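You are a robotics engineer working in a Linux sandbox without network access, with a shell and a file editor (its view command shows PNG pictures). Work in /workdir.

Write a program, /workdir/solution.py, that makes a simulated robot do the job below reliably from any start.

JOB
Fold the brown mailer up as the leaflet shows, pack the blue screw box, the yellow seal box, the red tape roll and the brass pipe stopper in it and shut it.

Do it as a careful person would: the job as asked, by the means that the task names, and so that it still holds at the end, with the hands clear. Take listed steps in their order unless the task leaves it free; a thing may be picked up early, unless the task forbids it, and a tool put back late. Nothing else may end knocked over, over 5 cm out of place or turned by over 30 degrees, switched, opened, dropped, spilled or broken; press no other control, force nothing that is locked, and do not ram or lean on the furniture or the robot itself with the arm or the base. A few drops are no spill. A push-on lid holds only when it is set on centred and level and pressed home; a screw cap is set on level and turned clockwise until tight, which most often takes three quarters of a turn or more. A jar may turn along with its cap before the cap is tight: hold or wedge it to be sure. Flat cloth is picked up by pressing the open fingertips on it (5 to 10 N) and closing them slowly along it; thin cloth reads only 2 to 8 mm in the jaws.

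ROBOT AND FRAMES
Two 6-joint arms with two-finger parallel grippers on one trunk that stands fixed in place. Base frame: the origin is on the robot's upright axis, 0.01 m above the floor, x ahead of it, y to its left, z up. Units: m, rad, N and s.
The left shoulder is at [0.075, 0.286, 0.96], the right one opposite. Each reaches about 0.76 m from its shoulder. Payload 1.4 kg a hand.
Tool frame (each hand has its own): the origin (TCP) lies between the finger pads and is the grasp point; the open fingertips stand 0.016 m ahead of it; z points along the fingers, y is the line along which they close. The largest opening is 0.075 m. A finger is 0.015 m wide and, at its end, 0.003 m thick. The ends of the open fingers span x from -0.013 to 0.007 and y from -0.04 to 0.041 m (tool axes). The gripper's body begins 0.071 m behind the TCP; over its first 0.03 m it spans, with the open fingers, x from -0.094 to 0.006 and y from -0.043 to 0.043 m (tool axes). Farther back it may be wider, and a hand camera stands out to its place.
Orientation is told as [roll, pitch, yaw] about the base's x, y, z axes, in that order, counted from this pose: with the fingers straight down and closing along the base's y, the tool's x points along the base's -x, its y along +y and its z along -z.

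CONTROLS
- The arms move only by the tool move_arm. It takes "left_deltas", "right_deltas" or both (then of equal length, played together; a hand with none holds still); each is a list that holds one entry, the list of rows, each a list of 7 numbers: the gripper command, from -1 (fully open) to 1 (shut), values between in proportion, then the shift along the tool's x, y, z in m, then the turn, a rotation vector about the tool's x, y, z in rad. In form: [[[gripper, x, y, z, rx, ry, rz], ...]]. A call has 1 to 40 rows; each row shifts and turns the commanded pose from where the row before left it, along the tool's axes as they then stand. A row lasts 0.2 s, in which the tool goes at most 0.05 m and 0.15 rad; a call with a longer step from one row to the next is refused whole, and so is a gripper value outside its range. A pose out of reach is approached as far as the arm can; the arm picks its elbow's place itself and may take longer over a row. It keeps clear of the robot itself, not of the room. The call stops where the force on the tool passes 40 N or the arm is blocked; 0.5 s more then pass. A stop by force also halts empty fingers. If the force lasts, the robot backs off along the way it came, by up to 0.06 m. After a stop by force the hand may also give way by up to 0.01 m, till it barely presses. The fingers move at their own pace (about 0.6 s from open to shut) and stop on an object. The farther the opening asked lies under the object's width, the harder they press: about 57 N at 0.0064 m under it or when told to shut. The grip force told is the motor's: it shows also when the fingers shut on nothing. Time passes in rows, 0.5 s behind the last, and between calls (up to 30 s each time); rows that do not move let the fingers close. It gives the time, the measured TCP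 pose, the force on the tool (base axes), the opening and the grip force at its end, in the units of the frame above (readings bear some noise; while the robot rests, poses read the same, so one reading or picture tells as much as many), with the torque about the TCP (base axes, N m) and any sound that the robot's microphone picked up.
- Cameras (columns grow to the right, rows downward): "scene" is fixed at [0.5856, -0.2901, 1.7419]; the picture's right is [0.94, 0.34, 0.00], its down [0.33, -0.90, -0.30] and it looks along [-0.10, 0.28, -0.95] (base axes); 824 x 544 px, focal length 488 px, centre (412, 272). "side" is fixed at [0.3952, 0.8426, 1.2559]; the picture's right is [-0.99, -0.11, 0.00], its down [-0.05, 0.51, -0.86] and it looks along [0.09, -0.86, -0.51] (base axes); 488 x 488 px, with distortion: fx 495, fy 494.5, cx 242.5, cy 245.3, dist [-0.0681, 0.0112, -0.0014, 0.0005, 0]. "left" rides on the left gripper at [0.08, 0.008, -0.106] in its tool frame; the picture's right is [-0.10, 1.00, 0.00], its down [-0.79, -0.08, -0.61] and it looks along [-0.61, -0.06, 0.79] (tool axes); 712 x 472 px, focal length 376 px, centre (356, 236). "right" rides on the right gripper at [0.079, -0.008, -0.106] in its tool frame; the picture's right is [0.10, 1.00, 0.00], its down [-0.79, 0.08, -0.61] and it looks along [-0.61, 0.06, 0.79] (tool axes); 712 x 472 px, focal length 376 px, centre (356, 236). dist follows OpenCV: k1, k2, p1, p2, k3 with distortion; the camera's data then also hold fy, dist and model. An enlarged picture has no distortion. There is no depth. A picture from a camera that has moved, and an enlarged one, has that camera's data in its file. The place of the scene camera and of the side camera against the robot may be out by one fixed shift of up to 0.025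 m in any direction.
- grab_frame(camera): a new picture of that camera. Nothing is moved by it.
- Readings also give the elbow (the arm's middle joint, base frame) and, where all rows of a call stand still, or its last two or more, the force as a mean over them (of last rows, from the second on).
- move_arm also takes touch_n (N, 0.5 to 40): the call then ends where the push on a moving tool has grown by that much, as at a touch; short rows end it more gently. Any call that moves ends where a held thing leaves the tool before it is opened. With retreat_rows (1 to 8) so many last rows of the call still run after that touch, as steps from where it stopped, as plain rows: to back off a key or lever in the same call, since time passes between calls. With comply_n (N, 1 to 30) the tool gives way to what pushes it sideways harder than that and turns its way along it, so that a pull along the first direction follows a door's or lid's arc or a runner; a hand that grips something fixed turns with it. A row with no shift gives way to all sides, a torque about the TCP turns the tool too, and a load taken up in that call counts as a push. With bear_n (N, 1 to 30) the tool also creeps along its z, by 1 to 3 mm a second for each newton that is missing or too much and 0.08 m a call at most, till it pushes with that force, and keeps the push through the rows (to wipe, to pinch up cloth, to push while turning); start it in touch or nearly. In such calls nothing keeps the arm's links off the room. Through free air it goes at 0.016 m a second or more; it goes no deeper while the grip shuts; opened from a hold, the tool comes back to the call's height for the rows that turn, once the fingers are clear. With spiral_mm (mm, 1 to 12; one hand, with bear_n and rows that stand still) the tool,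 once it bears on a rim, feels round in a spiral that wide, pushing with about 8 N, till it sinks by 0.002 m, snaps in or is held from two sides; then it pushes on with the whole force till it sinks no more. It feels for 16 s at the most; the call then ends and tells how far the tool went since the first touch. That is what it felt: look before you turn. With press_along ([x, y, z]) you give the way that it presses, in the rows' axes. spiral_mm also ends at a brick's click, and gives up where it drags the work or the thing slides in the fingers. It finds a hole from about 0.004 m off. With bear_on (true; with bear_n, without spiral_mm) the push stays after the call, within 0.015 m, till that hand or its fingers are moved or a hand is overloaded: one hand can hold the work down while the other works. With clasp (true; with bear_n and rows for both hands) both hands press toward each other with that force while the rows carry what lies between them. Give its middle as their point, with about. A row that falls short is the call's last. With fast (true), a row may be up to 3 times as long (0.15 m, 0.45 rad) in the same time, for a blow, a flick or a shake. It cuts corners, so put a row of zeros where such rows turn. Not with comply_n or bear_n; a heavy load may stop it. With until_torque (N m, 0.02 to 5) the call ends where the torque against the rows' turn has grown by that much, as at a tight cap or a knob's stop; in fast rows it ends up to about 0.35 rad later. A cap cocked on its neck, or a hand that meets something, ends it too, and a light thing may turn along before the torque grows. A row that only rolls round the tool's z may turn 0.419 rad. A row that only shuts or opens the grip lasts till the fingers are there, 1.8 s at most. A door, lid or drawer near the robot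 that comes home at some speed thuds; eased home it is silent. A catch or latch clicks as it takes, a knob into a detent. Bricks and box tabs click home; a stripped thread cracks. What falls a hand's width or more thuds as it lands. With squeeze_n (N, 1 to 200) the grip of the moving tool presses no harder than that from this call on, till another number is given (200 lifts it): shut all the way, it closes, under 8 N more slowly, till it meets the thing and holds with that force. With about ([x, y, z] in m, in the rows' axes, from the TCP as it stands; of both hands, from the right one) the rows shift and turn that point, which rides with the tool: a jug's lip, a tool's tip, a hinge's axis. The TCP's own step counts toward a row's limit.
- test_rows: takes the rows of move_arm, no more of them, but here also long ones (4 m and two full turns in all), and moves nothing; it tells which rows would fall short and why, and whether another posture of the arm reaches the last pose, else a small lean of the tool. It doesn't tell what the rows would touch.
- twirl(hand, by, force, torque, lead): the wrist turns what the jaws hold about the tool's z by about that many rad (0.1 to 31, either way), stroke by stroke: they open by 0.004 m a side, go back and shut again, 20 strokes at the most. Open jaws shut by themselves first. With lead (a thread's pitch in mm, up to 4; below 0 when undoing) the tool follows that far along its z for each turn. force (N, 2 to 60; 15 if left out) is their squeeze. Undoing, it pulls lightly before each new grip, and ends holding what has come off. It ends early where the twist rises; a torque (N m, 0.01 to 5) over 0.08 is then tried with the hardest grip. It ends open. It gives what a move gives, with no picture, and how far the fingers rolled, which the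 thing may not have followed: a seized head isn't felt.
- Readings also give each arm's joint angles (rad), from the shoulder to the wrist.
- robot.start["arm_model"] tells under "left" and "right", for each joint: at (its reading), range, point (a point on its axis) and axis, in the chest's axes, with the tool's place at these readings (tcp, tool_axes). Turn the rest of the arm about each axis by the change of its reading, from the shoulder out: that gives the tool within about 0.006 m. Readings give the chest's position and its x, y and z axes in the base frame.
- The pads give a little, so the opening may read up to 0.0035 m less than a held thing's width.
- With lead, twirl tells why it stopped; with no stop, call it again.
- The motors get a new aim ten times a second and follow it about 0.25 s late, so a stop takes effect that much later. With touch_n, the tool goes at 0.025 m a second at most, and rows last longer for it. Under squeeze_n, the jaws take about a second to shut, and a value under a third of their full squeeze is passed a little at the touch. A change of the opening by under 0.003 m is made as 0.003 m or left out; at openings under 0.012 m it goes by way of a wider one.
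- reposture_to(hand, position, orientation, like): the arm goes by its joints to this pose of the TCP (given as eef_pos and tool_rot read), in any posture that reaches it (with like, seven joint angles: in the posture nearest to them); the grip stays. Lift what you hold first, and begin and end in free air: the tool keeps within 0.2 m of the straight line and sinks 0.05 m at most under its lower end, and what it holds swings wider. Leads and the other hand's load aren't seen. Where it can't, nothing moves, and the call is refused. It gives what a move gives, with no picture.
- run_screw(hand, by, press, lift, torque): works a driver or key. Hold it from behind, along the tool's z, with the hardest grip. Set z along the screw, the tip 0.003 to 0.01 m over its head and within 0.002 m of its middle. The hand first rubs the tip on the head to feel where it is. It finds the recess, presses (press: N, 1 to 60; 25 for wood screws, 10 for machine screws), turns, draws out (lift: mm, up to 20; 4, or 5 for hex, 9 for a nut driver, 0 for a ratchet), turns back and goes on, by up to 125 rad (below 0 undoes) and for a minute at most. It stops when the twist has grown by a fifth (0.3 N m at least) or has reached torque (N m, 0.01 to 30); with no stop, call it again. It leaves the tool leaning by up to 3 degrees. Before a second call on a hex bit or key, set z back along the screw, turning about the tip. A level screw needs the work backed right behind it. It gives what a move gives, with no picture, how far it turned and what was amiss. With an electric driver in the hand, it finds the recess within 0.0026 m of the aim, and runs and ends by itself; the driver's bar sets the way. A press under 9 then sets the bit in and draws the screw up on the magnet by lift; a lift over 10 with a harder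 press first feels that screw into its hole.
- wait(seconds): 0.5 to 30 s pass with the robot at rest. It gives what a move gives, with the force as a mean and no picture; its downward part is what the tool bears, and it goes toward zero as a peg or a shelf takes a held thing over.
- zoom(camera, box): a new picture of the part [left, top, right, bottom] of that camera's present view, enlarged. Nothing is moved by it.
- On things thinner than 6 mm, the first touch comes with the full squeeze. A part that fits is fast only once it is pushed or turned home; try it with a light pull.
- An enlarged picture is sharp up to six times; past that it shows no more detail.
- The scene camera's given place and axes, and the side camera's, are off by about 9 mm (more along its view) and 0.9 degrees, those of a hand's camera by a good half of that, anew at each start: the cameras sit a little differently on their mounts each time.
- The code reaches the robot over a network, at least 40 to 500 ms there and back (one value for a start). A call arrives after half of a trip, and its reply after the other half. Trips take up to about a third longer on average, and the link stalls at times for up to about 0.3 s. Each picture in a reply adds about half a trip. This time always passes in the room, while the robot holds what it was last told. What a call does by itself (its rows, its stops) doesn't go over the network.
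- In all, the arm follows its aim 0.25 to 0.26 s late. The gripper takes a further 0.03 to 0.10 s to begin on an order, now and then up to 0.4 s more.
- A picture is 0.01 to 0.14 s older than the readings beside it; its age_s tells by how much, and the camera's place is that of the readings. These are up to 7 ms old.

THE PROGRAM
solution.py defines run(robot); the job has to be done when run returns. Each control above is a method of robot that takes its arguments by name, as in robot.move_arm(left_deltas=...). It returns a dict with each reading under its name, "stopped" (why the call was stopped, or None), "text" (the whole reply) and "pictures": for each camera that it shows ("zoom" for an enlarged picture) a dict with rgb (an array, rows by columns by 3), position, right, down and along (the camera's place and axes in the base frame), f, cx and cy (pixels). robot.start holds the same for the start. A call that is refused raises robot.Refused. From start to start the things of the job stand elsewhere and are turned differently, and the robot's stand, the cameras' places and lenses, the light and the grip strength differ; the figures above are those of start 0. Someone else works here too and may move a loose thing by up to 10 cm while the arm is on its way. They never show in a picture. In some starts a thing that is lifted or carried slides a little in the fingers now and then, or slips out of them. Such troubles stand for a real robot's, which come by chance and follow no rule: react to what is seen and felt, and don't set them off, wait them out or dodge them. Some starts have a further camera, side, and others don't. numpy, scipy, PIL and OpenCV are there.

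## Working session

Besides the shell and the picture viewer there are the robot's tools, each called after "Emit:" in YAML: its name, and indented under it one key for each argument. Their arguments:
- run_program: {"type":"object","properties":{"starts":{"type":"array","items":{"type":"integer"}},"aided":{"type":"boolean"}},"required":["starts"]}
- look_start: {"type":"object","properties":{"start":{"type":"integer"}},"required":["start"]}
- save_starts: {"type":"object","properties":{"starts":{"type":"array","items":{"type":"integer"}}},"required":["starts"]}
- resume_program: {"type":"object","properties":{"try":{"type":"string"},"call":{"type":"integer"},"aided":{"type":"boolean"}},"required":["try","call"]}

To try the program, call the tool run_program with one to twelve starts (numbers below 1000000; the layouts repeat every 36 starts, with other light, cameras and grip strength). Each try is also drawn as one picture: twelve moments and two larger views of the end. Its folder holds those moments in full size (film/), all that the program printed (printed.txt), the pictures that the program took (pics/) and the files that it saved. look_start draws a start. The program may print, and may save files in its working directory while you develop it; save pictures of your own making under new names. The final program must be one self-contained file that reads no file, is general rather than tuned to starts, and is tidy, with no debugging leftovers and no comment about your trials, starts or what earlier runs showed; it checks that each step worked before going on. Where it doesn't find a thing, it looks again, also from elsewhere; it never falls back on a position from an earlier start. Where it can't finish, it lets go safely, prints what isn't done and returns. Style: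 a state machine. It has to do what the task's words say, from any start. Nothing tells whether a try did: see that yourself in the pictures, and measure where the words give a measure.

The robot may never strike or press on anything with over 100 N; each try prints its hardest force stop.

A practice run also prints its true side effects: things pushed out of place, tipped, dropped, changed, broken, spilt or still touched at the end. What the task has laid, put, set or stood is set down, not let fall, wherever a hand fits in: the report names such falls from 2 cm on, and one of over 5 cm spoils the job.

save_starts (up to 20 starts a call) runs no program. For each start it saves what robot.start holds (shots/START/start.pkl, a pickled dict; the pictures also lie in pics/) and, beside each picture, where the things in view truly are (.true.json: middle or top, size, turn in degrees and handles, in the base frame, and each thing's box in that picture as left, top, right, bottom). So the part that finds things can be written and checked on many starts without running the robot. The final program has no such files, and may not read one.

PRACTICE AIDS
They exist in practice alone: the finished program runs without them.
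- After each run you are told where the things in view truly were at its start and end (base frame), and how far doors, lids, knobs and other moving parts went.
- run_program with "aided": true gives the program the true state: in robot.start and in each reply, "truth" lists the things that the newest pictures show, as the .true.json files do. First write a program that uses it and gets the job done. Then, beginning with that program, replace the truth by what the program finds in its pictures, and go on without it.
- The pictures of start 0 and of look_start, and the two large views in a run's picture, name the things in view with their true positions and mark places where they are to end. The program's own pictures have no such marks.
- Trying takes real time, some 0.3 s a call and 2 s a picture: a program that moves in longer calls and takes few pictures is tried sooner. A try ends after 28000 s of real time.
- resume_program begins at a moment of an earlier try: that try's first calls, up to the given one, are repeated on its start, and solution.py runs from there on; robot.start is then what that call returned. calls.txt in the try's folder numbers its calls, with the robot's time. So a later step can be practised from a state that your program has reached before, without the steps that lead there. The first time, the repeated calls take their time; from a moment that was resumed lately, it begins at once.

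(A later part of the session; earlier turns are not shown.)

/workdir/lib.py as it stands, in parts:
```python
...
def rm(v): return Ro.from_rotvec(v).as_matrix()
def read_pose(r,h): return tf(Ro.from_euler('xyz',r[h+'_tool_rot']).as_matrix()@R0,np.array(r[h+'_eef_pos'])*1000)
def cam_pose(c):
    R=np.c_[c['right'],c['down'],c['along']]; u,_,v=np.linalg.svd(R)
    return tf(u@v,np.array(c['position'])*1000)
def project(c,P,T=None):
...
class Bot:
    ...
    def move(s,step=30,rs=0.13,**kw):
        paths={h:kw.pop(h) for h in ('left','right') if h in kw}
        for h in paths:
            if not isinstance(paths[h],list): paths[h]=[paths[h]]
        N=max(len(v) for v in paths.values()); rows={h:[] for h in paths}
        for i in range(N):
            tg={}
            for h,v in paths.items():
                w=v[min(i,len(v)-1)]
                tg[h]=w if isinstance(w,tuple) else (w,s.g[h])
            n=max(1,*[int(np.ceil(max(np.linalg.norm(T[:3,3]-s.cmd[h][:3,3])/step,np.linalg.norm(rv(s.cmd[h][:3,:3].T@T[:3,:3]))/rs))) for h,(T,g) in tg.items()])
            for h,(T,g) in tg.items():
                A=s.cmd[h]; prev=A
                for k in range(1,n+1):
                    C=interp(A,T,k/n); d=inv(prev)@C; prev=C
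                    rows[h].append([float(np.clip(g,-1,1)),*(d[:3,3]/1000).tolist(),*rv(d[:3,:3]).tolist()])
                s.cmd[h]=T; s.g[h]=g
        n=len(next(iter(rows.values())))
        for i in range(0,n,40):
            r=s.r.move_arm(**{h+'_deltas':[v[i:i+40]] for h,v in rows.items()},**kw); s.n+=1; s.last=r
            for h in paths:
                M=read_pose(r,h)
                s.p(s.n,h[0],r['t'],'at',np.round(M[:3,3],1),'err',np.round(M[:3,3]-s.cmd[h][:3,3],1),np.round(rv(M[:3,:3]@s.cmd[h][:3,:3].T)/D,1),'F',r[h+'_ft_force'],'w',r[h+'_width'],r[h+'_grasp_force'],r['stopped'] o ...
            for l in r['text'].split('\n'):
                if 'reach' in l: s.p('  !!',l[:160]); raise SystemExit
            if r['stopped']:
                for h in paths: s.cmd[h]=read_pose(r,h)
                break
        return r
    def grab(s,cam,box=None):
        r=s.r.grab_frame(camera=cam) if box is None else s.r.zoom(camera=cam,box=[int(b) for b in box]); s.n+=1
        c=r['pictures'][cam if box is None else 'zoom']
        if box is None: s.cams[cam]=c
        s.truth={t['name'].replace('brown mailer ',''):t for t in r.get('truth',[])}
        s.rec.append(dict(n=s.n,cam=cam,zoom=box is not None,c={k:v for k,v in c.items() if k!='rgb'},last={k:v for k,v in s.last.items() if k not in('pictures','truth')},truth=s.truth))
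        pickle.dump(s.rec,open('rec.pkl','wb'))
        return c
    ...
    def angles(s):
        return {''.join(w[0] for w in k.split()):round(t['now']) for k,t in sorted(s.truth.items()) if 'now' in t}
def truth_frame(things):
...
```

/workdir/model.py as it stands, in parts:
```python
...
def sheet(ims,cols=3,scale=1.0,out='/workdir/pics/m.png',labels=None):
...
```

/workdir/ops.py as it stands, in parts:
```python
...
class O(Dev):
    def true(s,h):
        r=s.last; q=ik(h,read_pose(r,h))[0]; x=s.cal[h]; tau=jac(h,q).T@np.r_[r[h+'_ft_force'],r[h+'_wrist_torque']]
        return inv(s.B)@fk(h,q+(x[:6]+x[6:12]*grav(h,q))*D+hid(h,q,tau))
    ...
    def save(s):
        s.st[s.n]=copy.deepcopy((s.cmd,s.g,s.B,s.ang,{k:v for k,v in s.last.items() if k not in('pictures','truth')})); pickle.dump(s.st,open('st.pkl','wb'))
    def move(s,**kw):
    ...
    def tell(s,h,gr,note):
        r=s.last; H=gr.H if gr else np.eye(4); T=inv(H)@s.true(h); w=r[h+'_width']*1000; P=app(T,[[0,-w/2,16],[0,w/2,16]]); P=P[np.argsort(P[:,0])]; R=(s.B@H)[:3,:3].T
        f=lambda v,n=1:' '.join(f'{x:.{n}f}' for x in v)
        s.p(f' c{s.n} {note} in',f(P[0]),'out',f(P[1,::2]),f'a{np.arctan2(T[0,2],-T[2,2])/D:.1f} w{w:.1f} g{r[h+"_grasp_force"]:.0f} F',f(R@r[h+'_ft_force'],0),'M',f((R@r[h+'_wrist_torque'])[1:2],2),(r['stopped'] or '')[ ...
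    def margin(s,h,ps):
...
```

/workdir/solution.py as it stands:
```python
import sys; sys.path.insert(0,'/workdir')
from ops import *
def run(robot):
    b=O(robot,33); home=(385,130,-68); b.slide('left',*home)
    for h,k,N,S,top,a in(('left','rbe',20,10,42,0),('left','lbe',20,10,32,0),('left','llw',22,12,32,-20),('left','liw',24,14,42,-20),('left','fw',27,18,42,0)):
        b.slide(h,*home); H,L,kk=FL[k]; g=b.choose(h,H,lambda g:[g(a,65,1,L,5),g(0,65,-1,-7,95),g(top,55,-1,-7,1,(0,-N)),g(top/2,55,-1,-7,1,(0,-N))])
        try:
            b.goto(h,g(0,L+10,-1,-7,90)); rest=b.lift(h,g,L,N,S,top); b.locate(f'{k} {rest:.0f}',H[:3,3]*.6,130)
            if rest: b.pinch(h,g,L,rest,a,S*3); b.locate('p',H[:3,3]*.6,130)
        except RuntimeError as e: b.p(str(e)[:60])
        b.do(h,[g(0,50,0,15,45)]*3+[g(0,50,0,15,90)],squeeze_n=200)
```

```bash
mkdir -p /workdir/src && cd /workdir
cat > build.py <<'E'
import glob,sys
s='\n\n'.join(open(f).read().strip('\n')+'\n' for f in sorted(glob.glob('/workdir/src/*.py')))
open('/workdir/full.py','w').write(s)
if 'final' in sys.argv: open('/workdir/solution.py','w').write(s)
E
cat > src/10_geometry.py <<'E'
"""Folds a flat mailer blank into a box, packs four things into it and shuts it.

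Lengths are in mm, forces in N; angles are in degrees except for joint angles.
"""
from dataclasses import dataclass, field, replace
from itertools import product

import cv2
import numpy as np
from scipy import ndimage
from scipy.optimize import least_squares
from scipy.spatial.transform import Rotation

# ---------------------------------------------------------------- geometry

DEG = np.pi / 180
X, Y, Z = np.eye(3)


def sin(angle):
    return np.sin(angle * DEG)


def cos(angle):
    return np.cos(angle * DEG)


def dot(a, b):
    return (a * b).sum(-1)


def norm(v):
    return np.linalg.norm(v, axis=-1)


def unit(v):
    v = np.asarray(v, float)
    return v / np.maximum(norm(v), 1e-9)[..., None]


def turn(axis, radians, origin=(0, 0, 0)):
    """Frames at origin, turned about the coordinate axis of that number."""
    radians = np.asarray(radians, float)
    out = np.zeros(radians.shape + (4, 4))
    i, j = (axis + 1) % 3, (axis + 2) % 3
    out[..., axis, axis] = out[..., 3, 3] = 1
    out[..., i, i] = out[..., j, j] = np.cos(radians)
    out[..., j, i] = np.sin(radians)
    out[..., i, j] = -np.sin(radians)
    out[..., :3, 3] = origin
    return out


def shift(x=0., y=0., z=0.):
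    return turn(0, 0, (x, y, z))


def level(x, y, z, yaw):
    return turn(2, yaw * DEG, (x, y, z))


def heading(frame):
    return np.arctan2(frame[1, 0], frame[0, 0]) / DEG


def axes(origin, x, z):
    """The frame with this z axis whose x axis lies nearest to the one given."""
    y = unit(np.cross(z, x))
    out = shift(*origin)
    out[:3, :3] = np.c_[np.cross(y, unit(z)), y, unit(z)]
    return out


def from_vector(v):
    out = shift(*v[:3])
    out[:3, :3] = Rotation.from_rotvec(np.asarray(v[3:6]) * DEG).as_matrix()
    return out


def to_vector(frame):
    return np.r_[frame[:3, 3], Rotation.from_matrix(frame[:3, :3]).as_rotvec() / DEG]


inv = np.linalg.inv


def apply(frame, points):
    return np.asarray(points, float) @ frame[:3, :3].T + frame[:3, 3]


def between(a, b, part):
    return a @ from_vector(to_vector(inv(a) @ b) * part)


def box_distance(points, low, high):
    d = np.maximum(np.asarray(low) - points, points - np.asarray(high))
    return norm(np.maximum(d, 0)) + np.minimum(d.max(-1), 0)


class Setback(Exception):
    """A step did not work."""
E
cat > src/20_arm.py <<'E'
# ---------------------------------------------------------------- arms

SIDES = ('left', 'right')
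OPEN = 75
TIP = np.array([0, 0, 16.])
SERVO = np.array([250, 300, 200, 12.8, 12.8, 10.2])         # N m / rad
FLEX = np.array([.04, .04, .04, .35, .45, .4]) * DEG        # behind the motors, per N m
PLAY = np.array([.1, .1, .15, .2, .2, .2]) * DEG
MASSES = [(1, 1.47, (0, 0, 130)), (2, .98, (120, 0, 55)), (3, .47, (60, 0, 50)),
          (4, .4, (35, 0, 0)), (5, .75, (5, 0, 75))]
TRUNK = [((-200, -432, 790), (166, 432, 882)), ((-140, -40, 0), (5, 40, 2000))]
FINGER = np.array([(1, 1, 12, 3), (3, 3, -4, 4), (-17, 3, -4, 4), (0, 6, -22, 6), (-33, 6, -22, 6),
                   (-2, 8, -40, 8), (-25, 8, -40, 8), (-49, 8, -40, 8), (-5, 11, -58, 11),
                   (-45, 11, -58, 11), (-85, 11, -62, 11), (-3, 13, -76, 12), (-45, 13, -76, 12),
                   (-87, 13, -76, 12)], float)
BLADES = 16     # so many of an arm's balls, the first ones, stand for the blades of the fingers


@dataclass
class Step:
    """Where the tool shall truly be, and the force that it shall exert with its point `at`."""
    pose: np.ndarray
    width: float
    force: np.ndarray = field(default_factory=lambda: np.zeros(3))
    at: np.ndarray = field(default_factory=lambda: TIP)

    def moved(self, by):
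        return replace(self, pose=by @ self.pose)


def rod(a, b, radius, count):
    return np.c_[np.linspace(a, b, count), np.full(count, radius)]


def carried(frames, point):
    return (frames[..., :3, :3] @ np.asarray(point, float)[..., None])[..., 0] + frames[..., :3, 3]


class Arm:
    """Kinematics, give and calibration of one arm; all of it works on stacks of poses too."""

    def __init__(self, side, start):
        self.side = side
        self.sign = 1 if side == 'left' else -1
        self.shoulder = np.array([60, 300 * self.sign, 960.])
        self.low, self.high = np.delete(start['arm_model'][side]['range'], 2, 0).T
        self.offset, self.flex = np.zeros(6), FLEX
        self.note(start)
        self.mount = inv(self.read) @ camera_pose(start['pictures'][side])
        self.order, self.opening = self.read, self.width

    def note(self, reply):
        def reading(name):
            return np.array(reply[f'{self.side}_{name}'])
        self.read = shift(*reading('eef_pos') * 1000)
        self.read[:3, :3] = Rotation.from_euler('xyz', reading('tool_rot')).as_matrix() * [-1, 1, -1]
        self.force, self.torque = reading('ft_force'), reading('wrist_torque')
        self.width = float(reading('width')) * 1000

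    def links(self, q):
        s, q = self.sign, np.moveaxis(q, -1, 0)
        out = [turn(2, -s * q[0], self.shoulder)]
        for step in (turn(1, q[1], (20, 0, 0)), turn(1, q[2] - np.pi / 2, (0, 0, 264)),
                     turn(1, q[3], (245, 0, 60)), turn(2, s * (q[4] - np.pi / 2), (74, 0, 0)),
                     turn(1, np.pi / 2) @ turn(2, -s * q[5]), shift(44, 0, 166.3)):
            out.append(out[-1] @ step)
        return out

    def tool(self, q):
        return self.links(q)[-1]

    def joints(self, pose):
        s, x, z = self.sign, pose[..., :3, 0], pose[..., :3, 2]
        wrist = pose[..., :3, 3] - 44 * x - 166.3 * z - self.shoulder
        outward = unit(wrist * [1, 1, 0])
        across = np.cross(Z, outward)
        lean = np.clip(dot(z, across), -1, 1)
        link = unit(z - lean[..., None] * across)
        under = np.cross(across, link)
        far, high = dot(wrist - 74 * link, outward) - 20, (wrist - 74 * link)[..., 2]
        upper, fore = 264, np.hypot(245, 60)
        bend = np.arccos(np.clip((far ** 2 + high ** 2 - upper ** 2 - fore ** 2) / (2 * upper * fore), -1, 1))
        second = np.arctan2(far, high) - np.arctan2(fore * np.sin(bend), upper + fore * np.cos(bend))
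        third = bend + np.arctan2(60, 245)
        return np.stack([-s * np.arctan2(outward[..., 1], outward[..., 0]), second, third,
                         np.arctan2(-link[..., 2], dot(link, outward)) - second - third + np.pi / 2,
                         np.pi / 2 + s * np.arcsin(lean),
                         -s * np.arctan2(dot(np.cross(under, x), z), dot(under, x))], -1)

    def leeway(self, q):
        """How far, in rad, the joints are from their stops and the elbow from being stretched."""
        return np.minimum(np.minimum(q - self.low, self.high - q).min(-1), q[..., 2] - .5)

    def torques(self, links, point, force, torque=(0, 0, 0)):
        s = self.sign
        lines = [(2, -s), (1, 1), (1, 1), (1, 1), (2, s), (2, -s)]
        return np.stack([k * dot(link[..., :3, i], np.cross(point - link[..., :3, 3], force) / 1000 + torque)
                         for link, (i, k) in zip(links, lines)], -1)

    def sag(self, q, load=0.):
        """What the joints truly stand at beyond their readings."""
        links = self.links(q)
        for k, mass, centre in MASSES:
            load = load + self.torques(links, carried(links[k], centre), -9.81 * mass * Z) * (np.arange(6) <= k)
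        return self.offset + self.flex * load + PLAY * np.tanh(load / .2)

    def pose(self, loaded=True):
        """The tool's true pose by the last readings."""
        q = self.joints(self.read)
        load = self.torques(self.links(q), self.read[:3, 3], self.force, self.torque)
        return self.tool(q + self.sag(q, load * loaded))

    def aim(self, steps):
        """For each step the true joint angles, and those that have to be ordered for it."""
        poses = np.array([step.pose for step in steps])
        q = self.joints(poses)
        load = self.torques(self.links(q), carried(poses, [step.at for step in steps]),
                            -np.array([step.force for step in steps]))
        return q, q - self.sag(q, load) - load / SERVO

    def balls(self, q, width):
        """Centres and radii of balls that cover the arm, from the fingertips up."""
        half = np.r_[FINGER + [0, width / 2, 0, 0],
                     [(x, y, -76, 12) for x in (-3, -30, -60, -87) for y in (10, 32)]]
        hand = np.r_[np.stack([half, half * [1, -1, 1, 1]], 1).reshape(-1, 4),
                     rod((-44, 0, -105), (-44, 0, -170), 30, 4), rod((0, 0, -125), (60, 0, -125), 8, 4),
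                     [(89, 0, -118, 24)]]
        parts = [(6, hand), (3, rod((74, 0, 45), (74, 0, 85), 32, 3)), (3, rod((0, 0, 0), (40, 0, 50), 38, 3)),
                 (2, rod((10, 0, 60), (215, 0, 60), 35, 7)), (1, rod((0, 0, 90), (0, 0, 264), 42, 5))]
        links = self.links(q)
        return (np.concatenate([carried(links[k][..., None, :, :], part[:, :3]) for k, part in parts], -2),
                np.concatenate([part[:, 3] for _, part in parts]))
E
cat > src/30_mailer.py <<'E'
# ---------------------------------------------------------------- the mailer
# Its frame lies in the middle of the base: x toward the right wall, y toward the lid, z up.

CARD = 2.8
SIGN = {'left': -1, 'right': 1}


@dataclass
class Panel:
    parent: str
    pivot: tuple        # a point on the crease
    outward: tuple      # from the crease across the panel, as the blank lies flat
    outline: list       # counterclockwise


def mirrored(outline):
    return [(-x, y) for x, y in reversed(outline)]


def cut_panels():
    def whole(half):
        return half + mirrored(half)
    panels = {
        'base': Panel('', (0, 0), (0, 1), whole([(93.2, -56.5), (93.2, 56.5)])),
        'front wall': Panel('base', (0, -56.5), (0, -1),
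                            whole([(4, -110.8), (8, -113.5), (11, -120.7), (90, -120.7), (90, -56.5)])),
        'back wall': Panel('base', (0, 56.5), (0, 1), whole([(90, 56.5), (90, 121.5)])),
        'lid': Panel('back wall', (0, 121.5), (0, 1), whole([(82, 121.5), (82, 231.3)])),
        'tuck': Panel('lid', (0, 231.3), (0, 1),
                      whole([(77.3, 231.3), (77.3, 269), (75.7, 277), (71.4, 283.4), (65, 287.8), (57, 289.3)]))}
    ear = [(90, 59.5), (138, 59.5), (142, 63.5), (142, 102.7), (117.8, 116.8), (90, 118.7)]
    right = {
        'front ear': ('front wall', (90, -80), [(x, -y) for x, y in reversed(ear)]),
        'back ear': ('back wall', (90, 80), ear),
        'outer wall': ('base', (93.2, 0),
                       [(93.2, -56.5), (97, -57.7), (158.2, -57.7), (158.2, 57.7), (97, 57.7), (93.2, 56.5)]),
        'wall top': ('{} outer wall', (158.2, 0), [(158.2, -53.7), (165.2, -53.5), (165.2, 53.5), (158.2, 53.7)]),
        'inner wall': ('{} wall top', (165.2, 0), [(165.2, -53.5), (227, -50.7), (227, 50.7), (165.2, 53.5)]),
        'wing': ('lid', (82, 187), [(82, 123.7), (91, 125), (100, 128.5), (109.5, 135), (119, 144),
                                    (128.5, 156), (137.7, 170.5), (137.7, 204.5), (82, 224)])}
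    for (side, k), (name, (parent, (x, y), outline)) in product(SIGN.items(), right.items()):
        panels[f'{side} {name}'] = Panel(parent.format(side), (k * x, y), (k, 0),
                                         outline if k > 0 else mirrored(outline))
    return panels


PANELS = cut_panels()
NAMES = list(PANELS)
SLOTS = [[(x, y), (x, y + 23.6), (x + 4.7, y + 23.6), (x + 4.7, y)] for x in (-88.7, 84) for y in (-41.3, 17.7)]


def draw_plan():
    """The number of the panel at each half millimetre of the flat blank, or -1."""
    plan = np.full((1200, 1200), -1, np.int16)
    for number, outline in [*enumerate(panel.outline for panel in PANELS.values()), *product([-1], SLOTS)]:
        cv2.fillPoly(plan, [np.round(np.array(outline) * 2 + 600).astype(np.int32)], number)
    return plan


PLAN = draw_plan()


def panel_at(points):
    column, row = np.moveaxis(np.clip(np.round(points[..., :2] * 2 + 600), 0, 1199).astype(int), -1, 0)
    return PLAN[row, column]


def sample_edges():
    """Points along the rims of all panels: panel number, place, outward direction, cut or crease."""
    rows = []
    for number, outline in [*enumerate(panel.outline for panel in PANELS.values()), *product([0], SLOTS)]:
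        corners = np.c_[outline, np.zeros(len(outline))]
        for a, b in zip(corners, np.roll(corners, -1, 0)):
            along = unit(b - a)
            if norm(b - a) > 8:
                rows += [(number, *a + along * s, *np.cross(along, Z)) for s in np.arange(2, norm(b - a) - 1.5, 3)]
    rows = np.array(rows)
    rows = rows[(abs(rows[:, 1]) < 226) | (abs(abs(rows[:, 2]) - 29.5) > 13)]       # leave the tabs out
    return rows[:, 0].astype(int), rows[:, 1:4], rows[:, 4:], panel_at(rows[:, 1:4] + rows[:, 4:]) < 0


EDGE_PANEL, EDGE_POINT, EDGE_OUT, EDGE_CUT = sample_edges()


def panel_frames(angles):
    """What takes each panel from its place in the flat blank to where these fold angles put it."""
    frames = {'': np.eye(4)}
    for name, panel in PANELS.items():
        x, y = panel.outward
        fold = turn(abs(x), (y - x) * angles.get(name, 0) * DEG, (*panel.pivot, 0))
        frames[name] = frames[panel.parent] @ fold @ shift(-panel.pivot[0], -panel.pivot[1])
    return np.array([frames[name] for name in NAMES])


def first_hit(frames, eye, points):
    """Where the rays from the eye through the points first meet card: 1 is at the point."""
    nearest = np.full(len(points), np.inf)
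    for number, back in enumerate(inv(frames)):
        start, way = apply(back, eye), (points - eye) @ back[:3, :3].T
        part = -start[2] / np.where(abs(way[:, 2]) < 1e-9, 1e-9, way[:, 2])
        hit = (part > 0) & (panel_at(start + part[:, None] * way) == number)
        nearest = np.minimum(nearest, np.where(hit, part, np.inf))
    return nearest


def card_distance(frames, points):
    return np.min([box_distance(apply(back, points), [*np.min(panel.outline, 0), -CARD / 2],
                                [*np.max(panel.outline, 0), CARD / 2])
                   for back, panel in zip(inv(frames), PANELS.values())], 0)
E
cat > src/40_vision.py <<'E'
# ---------------------------------------------------------------- pictures

BROWN = .34     # log(red / blue) of the card beyond that of grey things


def camera_pose(picture):
    return axes(np.array(picture['position']) * 1000, picture['right'], picture['along'])


class View:
    """A picture with its camera and its colour features."""

    def __init__(self, picture, pose):
        self.pose, self.rgb = pose, np.asarray(picture['rgb'])
        self.focal = np.array([picture['f'], picture.get('fy') or picture['f']])
        self.centre = np.array([picture['cx'], picture['cy']])
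        self.size = np.array(self.rgb.shape[1::-1])
        if picture.get('dist') is not None:
            lens = np.r_[np.c_[np.diag(self.focal), self.centre - .5], [Z]]
            self.rgb = cv2.undistort(self.rgb, lens, np.array(picture['dist'], float))
        red, green, blue = np.moveaxis(cv2.GaussianBlur(self.rgb.astype(np.float32), (0, 0), .7) + 3, -1, 0)
        self.light = np.log((red + green + blue) / 3)
        warm, fresh = np.log(red / blue), np.log(green / np.sqrt(red * blue))
        sound = (green > 60) & (red < 250)
        counts = ndimage.gaussian_filter1d(np.histogram(warm[sound], 100, (-.2, .8))[0] * 1., 2) + 1
        grey = -.195 + .01 * np.argmax(np.sqrt(counts[:50]) + np.sqrt(counts[34:84]))
        self.warm, self.fresh = warm - np.float32(grey), fresh - np.median(fresh[sound])
        likely = (abs(self.fresh) < .1) & (self.warm < 2 * BROWN)
        self.card = np.clip(self.warm / BROWN, 0, 1) * likely
        self.brown = red - np.float32(np.exp(grey)) * blue
        self.seen = np.ones(red.shape, np.float32)

    def project(self, points, pose=None):
        local = apply(inv(self.pose if pose is None else pose), points)
        depth = local[..., 2]
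        return self.centre + self.focal * local[..., :2] / np.maximum(depth, 1)[..., None], depth

    def rays(self, pixels):
        flat = (np.asarray(pixels, float) - self.centre) / self.focal
        return np.concatenate([flat, np.ones(flat.shape[:-1] + (1,))], -1) @ self.pose[:3, :3].T

    def on_plane(self, pixels, height):
        rays = self.rays(pixels)
        return self.pose[:3, 3] + rays * ((height - self.pose[2, 3]) / np.minimum(rays[..., 2:], -1e-3))

    @staticmethod
    def sample(image, pixels):
        pixels = np.clip(pixels - .5, -9, 9999).astype(np.float32)
        return cv2.remap(image, pixels.reshape(len(pixels), -1, 2), None, cv2.INTER_LINEAR).reshape(pixels.shape[:-1])

    def hide_balls(self, centres, radii):
        for pixel, depth, radius in zip(*self.project(centres), radii):
            if depth > radius + 20:
                cv2.circle(self.seen, pixel.astype(int).tolist(), int(self.focal[0] * (radius + 14) / depth), 0, -1)

    def hide_hand(self, tool, width):
        blade = [(7, -1, 17), (-6, -1, 17), (7, 4, 17), (-6, 4, 17),
                 (7, -1, -66), (-80, -1, -66), (7, 26, -66), (-80, 26, -66)]
        body = list(product((9, -99), (-max(44, width / 2 + 26), max(44, width / 2 + 26)), (-63, -110)))
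        for corners in [(np.array(blade) + [0, width / 2, 0]) * [1, k, 1] for k in (1, -1)] + [body]:
            hull = cv2.convexHull(self.project(apply(tool, corners))[0].astype(np.int32))
            cv2.fillPoly(self.seen, [hull], 0)
            cv2.polylines(self.seen, [hull], True, 0, 9)


def find_apex(view, near):
    """The pixel of the fingertip that points up the picture near this one."""
    left, top = int(near[0]) - 36, int(near[1]) - 36
    patch = cv2.GaussianBlur(view.rgb[top:top + 84, left:left + 72, 0].astype(np.float32), (0, 0), .6)
    patch = cv2.resize(patch, None, fx=4, fy=4, interpolation=cv2.INTER_CUBIC)
    dark, bright = np.percentile(patch[-40:], 10), np.median(patch[:120])
    limit = dark + .4 * (bright - dark)
    for _ in range(3):
        labels, _ = ndimage.label(cv2.morphologyEx((patch < limit).astype(np.uint8), cv2.MORPH_OPEN,
                                                   cv2.getStructuringElement(cv2.MORPH_ELLIPSE, (13, 13))))
        counts = np.bincount(labels[-1], minlength=2)[1:]
        rows, columns = np.nonzero(labels == counts.argmax() + 1)
        if not counts.any() or rows.min() < 8:
            return None
        end = rows.min()
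        crown = columns[rows < end + 14]
        middle = int(crown.mean())
        dark = np.median(patch[rows, columns][rows < end + 50])
        bright = np.median(patch[max(0, end - 24):end - 6, max(0, middle - 24):middle + 24])
        limit = (dark + bright) / 2
    if bright < 1.5 * dark or np.ptp(crown) > 44:
        return None
    return np.array([left + (crown.mean() + .5) / 4, top + np.sort(rows)[12] / 4])


def find_camera_place(view, mount):
    """Where on the tool the hand's camera sits, by the tips of the open fingers."""
    tips = np.array([(6, -OPEN / 2 - 1.5, 15.5), (6, OPEN / 2 + 1.5, 15.5)])
    pixels = [find_apex(view, near) for near in view.project(tips, mount)[0]]
    if any(pixel is None for pixel in pixels):
        return None
    rays = view.rays(pixels) @ view.pose[:3, :3] @ mount[:3, :3].T
    lengths = np.linalg.lstsq(np.c_[-rays[0], rays[1]], tips[1] - tips[0], rcond=None)[0]
    return (tips - rays * lengths[:, None]).mean(0)


class Rims:
    """The rims of the mailer that a view should show: outlines, and cut edges in front of card."""

    def __init__(self, view, place, angles, only=None):
        frames, eye = place @ panel_frames(angles), view.pose[:3, 3]
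        index = np.flatnonzero(np.isin(EDGE_PANEL, only)) if only else np.arange(len(EDGE_PANEL))
        own = frames[EDGE_PANEL[index]]
        middle, face = carried(own, EDGE_POINT[index]), own[:, :3, 2]
        out = carried(own, EDGE_OUT[index]) - own[:, :3, 3]
        raised = middle[:, 2] > place[2, 3] + 6
        bare = EDGE_CUT[index] & raised & (dot(out, unit(eye - middle)) > .3)
        lift = np.sign(dot(face, eye - middle)) * CARD / 2 * ~bare
        points = middle + face * lift[:, None]
        pixel, depth = view.project(points)
        normal = unit((view.project(points + np.cross(face, out))[0] - pixel)[:, ::-1] * [-1, 1])
        normal *= np.sign(dot(normal, view.project(points + out)[0] - pixel))[:, None]
        shown = (depth > 30) & (view.sample(view.seen, pixel) > .9) & (first_hit(frames, eye, points) > 1 - 5 / depth)
        beside = normal * np.clip(2 * view.focal[0] / np.maximum(depth, 1), 2, 5)[:, None]
        outer, inner = (np.isfinite(first_hit(frames, eye, eye + view.rays(pixel + k * beside))) for k in (1, -2))
        outline = inner & ~outer
        keep = shown & (outline | bare)
        self.panel, self.flat = EDGE_PANEL[index][keep], (EDGE_POINT[index] + lift[:, None] * Z)[keep]
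        self.pixel, self.normal, self.outline, self.depth = pixel[keep], normal[keep], outline[keep], depth[keep]

    def search(self, view, reach):
        """For each rim point how many pixels outward the picture shows it, and how clearly."""
        blur = max(1., reach / 10)
        steps = np.arange(-reach - 3 * blur - 4, reach + 3 * blur + 4.1, .5)
        line = self.pixel[:, None] + self.normal[:, None] * steps[:, None]
        beside = 1.5 * self.normal[:, None, ::-1] * [-1, 1]

        def profile(image, sigma, order=0):
            values = sum(view.sample(image, line + k * beside) for k in (-1, 0, 1)) / 3
            return ndimage.gaussian_filter1d(values, 2 * sigma, 1, order) * (5 * sigma) ** order
        step = np.clip(-profile(view.card, blur + 1, 1), 0, 1)
        sharp = -profile(view.brown, blur, 1) / np.maximum(profile(view.brown, blur).max(1, keepdims=True), 8)
        groove = profile(view.light, max(blur, 2), 2) * profile(view.card, 5) * .8
        score = np.where(self.outline[:, None], np.minimum(3 * step, 1) * sharp, groove)
        score *= (profile(view.seen, blur + 1) > .97) * (abs(steps) <= reach)
        rows, best = np.arange(len(score)), (score * (1 - .4 * (steps / reach) ** 2)).argmax(1)
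        before, peak, after = (score[rows, best + k] for k in (-1, 0, 1))
        fine = np.clip(.25 * (before - after) / np.minimum(before - 2 * peak + after, -1e-6), -.5, .5)
        return steps[best] + fine, peak * (before > 0) * (after > 0)


def find_mailer(view, place, angles, reach, turns):
    """The mailer's rough place on the table, up to reach away and turned by one of the turns."""
    cell, half = 3, 120
    span = np.arange(-half - reach // cell, half + reach // cell + 1) * cell
    ground = apply(place, np.stack([*np.meshgrid(span, span), np.zeros((len(span),) * 2)], -1))
    pixels, depth = view.project(ground)
    shown = (np.clip(4 * view.sample(view.card, pixels) - 2, -1, 1) * view.sample(view.seen, pixels) * (depth > 30))
    inner = ground[reach // cell:, reach // cell:][:2 * half + 1, :2 * half + 1]
    shape = np.isfinite(first_hit(place @ panel_frames(angles), view.pose[:3, 3], inner.reshape(-1, 3)))
    shape = shape.reshape(inner.shape[:2]).astype(np.float32)
    found = []
    for angle in turns:
        turned = cv2.warpAffine(shape, cv2.getRotationMatrix2D((half, half), -float(angle), 1), shape.shape)
        scores = cv2.matchTemplate(shown.astype(np.float32), turned, cv2.TM_CCORR)
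        away = span[half:len(span) - half]
        scores -= .5 * np.hypot(*np.meshgrid(away, away)) + abs(angle)
        row, column = np.unravel_index(scores.argmax(), scores.shape)
        found.append((scores.max(), away[column], away[row], 0, angle))
    return place @ level(*max(found)[1:])


def find_angle(view, place, angles, name, choices):
    """Of the choices, the fold angle at which the picture shows most of that panel's rims."""
    scores = []
    for angle in choices:
        rims = Rims(view, place, {**angles, name: angle}, [NAMES.index(name)])
        scores.append((np.minimum(rims.search(view, 5)[1], .6) - .15).sum() if len(rims.panel) else 0)
    return choices[np.argmax(scores)], max(scores)


@dataclass
class Fit:
    place: np.ndarray
    angles: dict
    matched: np.ndarray     # rim points of each panel that the picture shows where they should be
    share: float            # of all rim points that it should show


def fit_mailer(view, place, angles, doubt, free=(), reaches=(14, 8, 4, 3, 3)):
    """Moves the mailer's place, within about doubt, and the free angles onto the picture's edges."""
    def state(v):
        return place @ from_vector(v), {**angles, **{n: angles.get(n, 0) + d for n, d in zip(free, v[6:])}}
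    spread = np.r_[doubt, np.full(len(free), 10)]
    v = np.zeros(len(spread))
    for reach in reaches:
        rims = Rims(view, *state(v))
        if len(rims.panel) < 10:
            return Fit(place, angles, np.zeros(len(NAMES)), 0)
        offset, clarity = rims.search(view, reach)
        target = rims.pixel + rims.normal * offset[:, None]
        weight = (clarity > .25) * np.where(rims.outline, 1, .5)

        def misses(v):
            moved, folds = state(v)
            points = carried((moved @ panel_frames(folds))[rims.panel], rims.flat)
            return np.r_[dot(view.project(points)[0] - target, rims.normal) * weight, 2 * v / spread]

        def loss(squares):
            out = np.array([np.log1p(squares), 1 / (1 + squares), 0 * squares])
            out[0, -len(v):], out[1, -len(v):] = squares[-len(v):], 1
            return out
        v = least_squares(misses, v, loss=loss, f_scale=reach / 5, max_nfev=8).x
    good = (weight > 0) & (abs(misses(v)[:-len(v)]) < 1.5)
    return Fit(*state(v), np.bincount(rims.panel[good], minlength=len(NAMES)), good.mean())
E
python3 build.py && cat > t_vis.py <<'E'
from full import *
import pickle,json,time,lib
np.set_printoptions(precision=1,suppress=True,linewidth=200)
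def draw(view,place,angles):
    im=view.rgb.copy(); im[view.seen<.5]=im[view.seen<.5]//2+np.uint8([0,0,60]); r=Rims(view,place,angles)
    if len(r.panel):
        o,c=r.search(view,3)
        for p,ol,cc in zip(r.pixel,r.outline,c): cv2.circle(im,((p-.5)*8).astype(int).tolist(),10,((0,255,0) if ol else (0,255,255)) if cc>.25 else (255,0,0),-1,cv2.LINE_AA,3)
    return im
if __name__=='__main__':
  out=[]
  for s in range(38):
    d=pickle.load(open(f'shots/{s}/start.pkl','rb')); B=lib.truth_frame(json.load(open(f'shots/{s}/pics/000_scene.true.json'))['things'])
    t=time.time(); v=View(d['pictures']['scene'],camera_pose(d['pictures']['scene']))
    for h in SIDES:
        a=Arm(h,d); v.hide_balls(*a.balls(a.joints(a.read),75))
    P=find_mailer(v,level(380,50,750,0),{},300,range(-180,180,5)); f=fit_mailer(v,P,{},[30,30,30,1,1,10],reaches=(8,5,3,3))
    e=to_vector(inv(B)@f.place); out.append([*e,f.share*100,f.matched.sum(),time.time()-t])
    if abs(e[5])>2 or f.share<.6: print(s,np.array(out[-1]))
  print(np.percentile(out,[0,50,100],axis=0))
E
python3 t_vis.py
```

```text
[[-33.  -22.2  -9.1  -1.2  -0.8  -1.1  65.1 184.    0.5]
 [  1.6  -1.4  10.    0.   -0.1   0.1  90.4 381.    0.6]
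 [ 35.4  23.9  30.9   0.7   0.5   0.8  98.2 496.    0.6]]
```

```bash
cd /workdir && cat > src/50_cell.py <<'E'
# ---------------------------------------------------------------- moving and looking

def other(side):
    return SIDES[side == 'left']


class Cell:
    """The robot at the table, and what it knows about the mailer."""

    def __init__(self, robot):
        self.robot = robot
        self.arms = {side: Arm(side, robot.start) for side in SIDES}
        self.place = level(380, 0, 750, 0)      # the middle of the arms' reach: where the search begins
        self.angles = {}
        self.scene_error = np.eye(4)
        self.shots = []
        self.heard = ''

    def call(self, name, **arguments):
        reply = getattr(self.robot, name)(**arguments)
        for side, arm in self.arms.items():
            if side + '_eef_pos' in reply:
                arm.note(reply)
        return reply

    def send(self, orders, pace, spin, **options):
        """Plays lists of (pose, opening), one for each hand, with at most pace and spin to a row."""
        rows = {side: [] for side in orders}
        for k in range(max(map(len, orders.values()))):
            goals = {side: path[min(k, len(path) - 1)] for side, path in orders.items()}
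            ways = {side: to_vector(inv(self.arms[side].order) @ goals[side][0]) for side in orders}
            count = int(max(max(norm(way[:3]) / pace, norm(way[3:]) / spin) for way in ways.values())) + 1
            for side, (pose, opening) in goals.items():
                marks = [from_vector(ways[side] * i / count) for i in range(count + 1)]
                grip = float(np.clip(1 - 2 * opening / OPEN, -1, 1))
                rows[side] += [[grip, *(to_vector(inv(a) @ b) * np.repeat([.001, DEG], 3)).tolist()]
                               for a, b in zip(marks, marks[1:])]
                self.arms[side].order, self.arms[side].opening = pose, opening
        for first in range(0, max(map(len, rows.values())), 40):
            reply = self.call('move_arm', **{side + '_deltas': [rows[side][first:first + 40]] for side in rows},
                              **options)
            self.heard += reply['text']
            if reply['stopped'] or 'out of reach' in reply['text']:
                for side in orders:
                    self.arms[side].order = self.arms[side].read
                raise Setback(reply['stopped'] or 'a pose was out of reach')

    def move(self, paths, pace=12, spin=6, squeeze=200):
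        """Takes each hand named in paths through its steps."""
        orders = {}
        for side, steps in paths.items():
            arm = self.arms[side]
            q = arm.aim(steps)[1]
            if arm.leeway(q).min() < .005 or self.room(side, q, steps[0].width) < 0:
                raise Setback(f'the {side} arm cannot make this move')
            orders[side] = [(pose, step.width) for pose, step in zip(arm.tool(q), steps)]
        self.send(orders, pace, spin, squeeze_n=squeeze)

    def room(self, side, q, width):
        """The least distance of the arm, at these joint angles, from the rest of the robot."""
        centres, radii = self.arms[side].balls(q, width)
        partner = self.arms[other(side)]
        others, sizes = partner.balls(partner.joints(np.array([partner.read, partner.order])), partner.width)
        apart = cdist(centres.reshape(-1, 3), others.reshape(-1, 3)) - np.tile(sizes, 2)
        nearest = np.min([apart.min(1).reshape(centres.shape[:-1]) - 4,
                          *(box_distance(centres, *box) for box in TRUNK)], 0)
        return (nearest - radii).min()

    def clearance(self, side, q, width, first=0, angles=None):
        """The least distance of the arm's balls, from the first on, from the table and the mailer."""
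        centres, radii = self.arms[side].balls(q, width)
        frames = self.place @ panel_frames({**self.angles, **(angles or {})})
        nearest = np.minimum(card_distance(frames, centres), centres[..., 2] - self.place[2, 3])
        return (nearest - radii)[..., first:].min()

    def ease(self, side, steps, angles=None):
        """How comfortably a hand can make these steps, its fingers touching the work; below 0 it cannot."""
        arm, width = self.arms[side], max(step.width for step in steps)
        true, ordered = arm.aim(steps)
        both = np.r_[true, ordered]
        leeway = arm.leeway(both).min()
        if leeway < 0:
            return leeway - 1
        return min(leeway, self.room(side, both, width) / 150, self.clearance(side, true, width, BLADES, angles) / 50)

    def travel(self, side, step):
        """Takes a hand through free air to a step."""
        arm = self.arms[side]
        start, end = arm.joints(arm.order), arm.aim([step])[1][0]
        width = max(arm.width, step.width)

        def free(q):
            return min(self.room(side, q, width), self.clearance(side, q + arm.offset, width),
                       arm.leeway(q).min() * 500)

        def raised(q, height):
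            pose = arm.tool(q)
            inward = unit((arm.shoulder - pose[:3, 3]) * [1, 1, 0]) * height * .3
            return np.clip(arm.joints(shift(*inward + height * Z) @ pose), arm.low + .05, arm.high - .05)
        need, chance = min(15, free(start) - 2, free(end) - 2), np.random.default_rng(0)
        routes = [[]] + [[raised(start, a), raised(end, b)]
                         for a, b in sorted(product((0, 50, 110, 180), repeat=2), key=sum)]
        routes += [[raised(start, 50), raised((start + end) / 2, 120) + chance.normal(0, .4, 6), raised(end, 50)]
                   for _ in range(60)]
        for route in routes:
            marks = [start, *route, end]
            path = np.concatenate([np.linspace(a, b, int(abs(b - a).max() / .09) + 2)[1:]
                                   for a, b in zip(marks, marks[1:])])
            if free(path) >= need:
                self.send({side: [(pose, step.width) for pose in arm.tool(path)]}, 48, 8.4, squeeze_n=200)
                if norm(to_vector(inv(arm.order) @ arm.read) / np.repeat([8, 3], 3)) > 1:
                    arm.order = arm.read
                return
        raise Setback(f'the {side} arm finds no free way')

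    def park(self, side):
        arm = self.arms[side]
        pose = level(150, 580 * arm.sign, 1000, 69 * arm.sign) @ turn(1, np.pi)
        if norm(arm.pose(False)[:3, 3] - pose[:3, 3]) > 40:
            self.travel(side, Step(pose, OPEN))

    def view(self, camera, box=None):
        """A new picture, with the parts that the robot hides marked."""
        reply = (self.call('grab_frame', camera=camera) if box is None else
                 self.call('zoom', camera=camera, box=[int(edge) for edge in box]))
        picture = reply['pictures'][camera if box is None else 'zoom']
        if camera in SIDES:
            arm = self.arms[camera]
            view = View(picture, arm.pose(False) @ arm.mount)
            view.hide_hand(arm.pose(False), arm.width)
        else:
            view = View(picture, self.scene_error @ camera_pose(picture))
            corners = view.project(np.array(list(product(*zip(*TRUNK[0])))))[0]
            cv2.fillPoly(view.seen, [cv2.convexHull(corners[1::2].astype(np.int32))], 0)
        for side, arm in self.arms.items():
            if side != camera:
                view.hide_balls(*arm.balls(arm.joints(arm.pose(False)), arm.width))
        return view

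    def overhead(self, point, radius):
        """An enlarged picture from the scene camera of what lies within radius of a point."""
        picture = self.robot.start['pictures']['scene']
        size = np.array(picture['rgb'].shape[1::-1])
        x, y, depth = apply(inv(self.scene_error @ camera_pose(picture)), point)
        half = size / size[1] * min(radius * picture['f'] / depth, size[1] / 2 - 1)
        middle = np.clip([picture['cx'], picture['cy']] + picture['f'] * np.array([x, y]) / depth, half, size - half)
        return self.view('scene', [*middle - half, *middle + half])

    def match(self, view, free=None, doubt=(10, 10, 1, .15, .15, 4)):
        """The best fit of the mailer to a view; free names panels and the angles that they may have."""
        flat, fits = level(*self.place[:3, 3], heading(self.place)), []
        for reach, turns in ((0, [0]), (45, range(-12, 13, 2)), (150, range(-40, 41, 2))):
            place, angles = find_mailer(view, flat, self.angles, reach, turns) if reach else flat, dict(self.angles)
            if free:
                place = fit_mailer(view, place, angles, doubt, (), (14, 8, 4)).place
                for name, choices in free.items():
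                    angles[name] = find_angle(view, place, angles, name, choices)[0]
            fits.append(fit_mailer(view, place, angles, doubt, list(free or ()), (14, 8, 4, 3, 3)[bool(free):]))
            if fits[-1].share > .75:
                break
        return max(fits, key=lambda fit: fit.share * fit.matched.sum() ** .5)

    def look(self, camera, free=None):
        """Brings the mailer's place, and the free angles, up to date; tells whether it was recognised."""
        view = self.view(camera) if camera in SIDES else self.overhead(apply(self.place, (0, 50, 0)), 260)
        fit = self.match(view, free)
        if fit.share < .55 or fit.matched.sum() < 40:
            return None
        self.place, self.angles = fit.place, fit.angles
        return fit

    def gauge(self, side, pose):
        """Takes one picture of the flat blank for the calibration of the arms."""
        arm = self.arms[side]
        self.travel(side, Step(pose, OPEN))
        view = self.view(side)
        flat = level(*self.place[:3, 3], heading(self.place))
        fits = [fit_mailer(view, find_mailer(view, shift(z=rise) @ flat, {}, 75, range(-12, 13, 2)), {},
                           (20, 20, 20, 4, 4, 4), (), (30, 20, 14, 8, 4, 3, 3))
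                for rise in ((0,) if any(shot[0] == side for shot in self.shots) else (-25, 0, 25))]
        fit = max(fits, key=lambda fit: fit.share)
        if fit.share > .7 and fit.matched.sum() > 80:
            self.shots.append((side, arm.joints(arm.read), inv(fit.place) @ view.pose,
                               find_camera_place(view, arm.drawn_mount)))
            self.calibrate()

    def calibrate(self):
        """Fits the joints' offsets, the cameras' mounts and the blank's place to the pictures taken."""
        for side, arm in self.arms.items():
            places = [shot[3] for shot in self.shots if shot[0] == side and shot[3] is not None]
            if places:
                arm.drawn_mount[:3, 3] = np.median(places, 0)
        rough, tips = level(*self.place[:3, 3], heading(self.place)), shift(6, 0, 15.5)

        def misses(v):
            self.place, out = rough @ level(*v[30:]), [v[:30] / np.tile(np.repeat([3, .3, .4], [6, 6, 3]), 2)]
            for arm, part in zip(self.arms.values(), v[:30].reshape(2, 15)):
                arm.offset, arm.flex = part[:6] * DEG, FLEX * (1 + part[6:12])
                arm.mount = tips @ from_vector([0, 0, 0, *part[12:]]) @ inv(tips) @ arm.drawn_mount
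                shots = [shot for shot in self.shots if shot[0] == arm.side]
                if shots:
                    q = np.array([shot[1] for shot in shots])
                    seen = self.place @ np.array([shot[2] for shot in shots]) @ inv(arm.mount)
                    out += [to_vector(d) / np.repeat([1, .3], 3) for d in inv(arm.tool(q + arm.sag(q))) @ seen]
            return np.concatenate(out)
        misses(least_squares(misses, np.zeros(34), loss='soft_l1', f_scale=2, max_nfev=12).x)
E
sed -i 's/^from scipy.spatial.transform import Rotation/from scipy.spatial.distance import cdist\nfrom scipy.spatial.transform import Rotation/' src/10_geometry.py
sed -i "s/        self.mount = inv(self.read) @ camera_pose(start\['pictures'\]\[side\])/        self.mount = inv(self.read) @ camera_pose(start['pictures'][side])\n        self.drawn_mount = self.mount.copy()/" src/20_arm.py
cat > src/60_hands.py <<'E'
# ---------------------------------------------------------------- what the hands do

def crease(name, angles=None, along=0):
    """The frame of a panel's crease: x outward in its parent's plane, y along it, z to the inside."""
    panel = PANELS[name]
    parent = panel_frames(angles or {})[NAMES.index(panel.parent)]
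    return parent @ axes((*panel.pivot, 0), (*panel.outward, 0), Z) @ shift(y=along)


@dataclass
class Jaws:
    """A hand that works across a crease: it closes in the x-z plane of a frame on the mailer."""
    cell: Cell
    side: str
    local: np.ndarray
    flip: int       # the camera is on this side along the crease
    pitch: float    # the fingers point this far along the crease
    trim: np.ndarray = field(default_factory=lambda: np.zeros(3))

    @property
    def frame(self):
        return self.cell.place @ self.local @ shift(*self.trim)

    @property
    def arm(self):
        return self.cell.arms[self.side]

    def __call__(self, tilt, width, finger, x, z, force=(0, 0), grip=None, y=0):
        """The step with the tip of the inner (-1) or outer (1) finger, or their middle (0), at x and z.

        With no tilt the fingers point along -z; a positive tilt turns them toward x.
        """
        down = np.array([sin(tilt), 0, -cos(tilt)])
        pose = axes(np.array([x, y, z]) - 3 * abs(sin(self.pitch)) * down, self.flip * Y,
                    down * cos(self.pitch) + Y * sin(self.pitch))
        at = TIP + Y * self.flip * finger * width / 2
        return Step(self.frame @ pose @ shift(*-at), width if grip is None else grip,
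                    self.frame[:3, :3] @ [force[0], 0, force[1]], at)

    def move(self, steps, **options):
        self.cell.move({self.side: steps}, **options)

    def tip(self, finger=0):
        return apply(inv(self.frame) @ self.arm.pose(), TIP + Y * self.flip * finger * self.arm.width / 2)

    def tilt(self):
        x, _, z = (inv(self.frame) @ self.arm.pose())[:3, 2]
        return np.arctan2(x, -z) / DEG


def choose(cell, frames, steps, sides=SIDES, pitches=range(-40, 41, 10), flips=(1, -1), angles=None):
    """The hand and its bearing that make the steps most comfortably, and how comfortably."""
    rated = []
    for side, local, flip, pitch in product(sides, frames, flips, pitches):
        jaws = Jaws(cell, side, local, flip, pitch)
        ease = cell.ease(side, steps(jaws), angles)
        rated.append((min(ease, .2) - abs(pitch) / 600, ease, jaws))
    _, ease, jaws = max(rated, key=lambda entry: entry[0])
    return jaws, ease
E
cat > devx.py <<'E'
import sys,os,copy,pickle,json
sys.path.insert(0,'/workdir')
import full
from full import *
import lib
from t_vis import draw
def short(n): return {'tuck':'tf','left wing':'llw','right wing':'rlw'}.get(n) or ''.join(w[0] for w in n.split())
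fm=lambda v,n=1:' '.join(f'{x:.{n}f}' for x in np.ravel(v))
class DevMixin:
    def setup(s,call=0,st=None):
        s.log=open('log.txt','w'); s.n=call; s.st=st or {}; s.npic=0; s.truth={}
    def p(s,*a): print(*a,file=s.log,flush=True)
    def save(s):
        s.st[s.n]=pickle.dumps({k:v for k,v in s.__dict__.items() if k not in('robot','log','st','n','npic','lastview','truth','heard')}); pickle.dump(s.st,open('st.pkl','wb'))
    def call(s,name,**a):
        s.save(); r=super().call(name,**a); s.n+=1; s.t=r.get('t')
        if name in('zoom','grab_frame'): s.truth={t['name'].replace('brown mailer ',''):t for t in r.get('truth',[])}
        for k,v in r.items():
            if not k.startswith(('left','right','chest','truth','pictures','text','stopped','arm_model')) and k!='t': s.p(f'  c{s.n}',k,v)
        if r.get('stopped'): s.p(f'  c{s.n} STOP',r['stopped'][:110])
        for l in r['text'].split('\n'):
            if 'out of reach' in l: s.p(f'  c{s.n} !!',l[:170])
        s.save(); return r
    def view(s,camera,box=None):
        s.lastview=v=super().view(camera,box); return v
    def shot(s,v,place=None,angles=None):
        cv2.imwrite(f'v{s.npic}.png',draw(v,s.place if place is None else place,s.angles if angles is None else angles)[...,::-1]); cv2.imwrite(f'r{s.npic}.png',v.rgb[...,::-1])
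        pickle.dump(dict(pose=v.pose,focal=v.focal,centre=v.centre,seen=np.packbits(v.seen>.5),place=s.place,angles=s.angles,truth=s.truth),open(f'r{s.npic}.pkl','wb')); s.npic+=1
    def true_angles(s): return ' '.join(f"{''.join(w[0] for w in k.split())}{t['now']:.0f}" for k,t in sorted(s.truth.items()) if abs(t.get('now',0))>1.5)
    def match(s,view,free=None,**k):
        f=super().match(view,free,**k); s.shot(view,f.place,f.angles)
        s.p(f'V{s.npic-1} c{s.n} {f.share:.2f}/{f.matched.sum():.0f} d',fm(to_vector(inv(s.place)@f.place)[[0,1,2,5]],0),*[f'{short(n)}={f.angles.get(n,0):.0f}/{f.matched[NAMES.index(n)]}' for n in free or()],'|',s.true_angles()); return f
    def see(s,note='',P=(0,0,30),r=150,cam='scene'):
        if cam=='side':
            c=s.robot.start['pictures']['side']; uv,z=lib.project(c,apply(s.place,P)); k=r*c['f']/z; uv=np.clip(uv,k,c['rgb'].shape[1::-1]-k*np.ones(2)); v=s.view('side',[*uv-k,*uv+k]); v.seen[:]=1
        else: v=s.overhead(apply(s.place,P),r) if cam=='scene' else s.view(cam)
        s.shot(v); s.p(f'S{s.npic-1} c{s.n}',note,s.true_angles())
    def tell(s,j,note=''):
        a=j.arm; s.p(f' c{s.n} {note} in',fm(j.tip(-1)),'out',fm(j.tip(1)[::2]),f'a{j.tilt():.1f} w{a.width:.1f} F',fm(a.force@j.frame[:3,:3],0))
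class DevCell(DevMixin,Cell): pass
class Shim:
    def __init__(s,robot,start): s._r=robot; s.start=start
    def __getattr__(s,k): return getattr(s._r,k)
def make(robot,run=None,call=0):
    if run is None:
        c=DevCell(robot); c.setup(); pickle.dump({k:v for k,v in robot.start.items()},open('start.pkl','wb')); return c
    import glob,shutil
    d=glob.glob(f'/workdir/runs/{run:03d}_*')[0]; shutil.copy(d+'/start.pkl','start.pkl')
    c=DevCell(Shim(robot,pickle.load(open('start.pkl','rb')))); st={k:v for k,v in pickle.load(open(d+'/st.pkl','rb')).items() if k<=call}
    c.__dict__.update(pickle.loads(st[call])); c.setup(call,st); return c
E
cat > v.py <<'E'
import sys,glob,cv2
from model import sheet
a=sys.argv[1:]
d=sorted(glob.glob('/workdir/runs/*'))[-1] if a[0]=='-' else glob.glob(f'/workdir/runs/{int(a[0]):03d}_*')[0]
n=len(glob.glob(d+'/v*.png')); idx=[i%n for i in (eval(a[3],{'n':n}) if len(a)>3 else range(n))]
sheet([cv2.imread(f'{d}/{a[4] if len(a)>4 else "v"}{i}.png')[...,::-1] for i in idx],int(a[1]),float(a[2]),labels=idx)
E
cat > solution.py <<'E'
import sys; sys.path.insert(0,'/workdir')
from devx import *
def run(robot):
    c=make(robot)
    for s in SIDES: c.park(s)
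    v=c.view('scene'); c.place=find_mailer(v,c.place,{},300,range(-180,180,5))
    v=c.overhead(apply(c.place,(0,60,0)),280); seen=c.match(v,doubt=(30,30,30,1,1,10)).place; c.place=level(*seen[:3,3],heading(seen))
    for side in SIDES:
        arm=c.arms[side]
        for x,y,z,yaw,ty,tx in [(-40,0,130,0,-10,0),(0,0,70,60,-10,0),(0,0,60,-60,-10,0),(0,0,70,0,-35,0),(-30,0,70,0,-10,35),(-30,0,70,0,-10,-35),(-100,60,60,0,0,0),(-100,-60,60,0,0,0)]:
            d=c.place[:3,3]-arm.shoulder
            T=level(*c.place[:3,3],np.arctan2(d[1],d[0])/DEG)@turn(1,ty*DEG,(x,y,z))@turn(0,tx*DEG)@turn(2,yaw*DEG)@turn(1,np.pi)
            if c.ease(side,[Step(T,OPEN)])>.1: c.gauge(side,T); c.p(side,len(c.shots),fm(to_vector(c.place)),c.shots[-1][3])
        c.park(side)
    for a in c.arms.values(): c.p(fm(a.offset/DEG),'|',fm(a.flex/FLEX),'|',fm(np.std([to_vector(inv(a.tool(s[1]+a.sag(s[1])))@c.place@s[2]@inv(a.mount)) for s in c.shots if s[0]==a.side],0),2))
    c.scene_error=c.place@inv(seen); c.p(fm(to_vector(inv(c.place)@seen))); c.look('scene'); c.save()
E
python3 build.py
```

```text
(no output)
```

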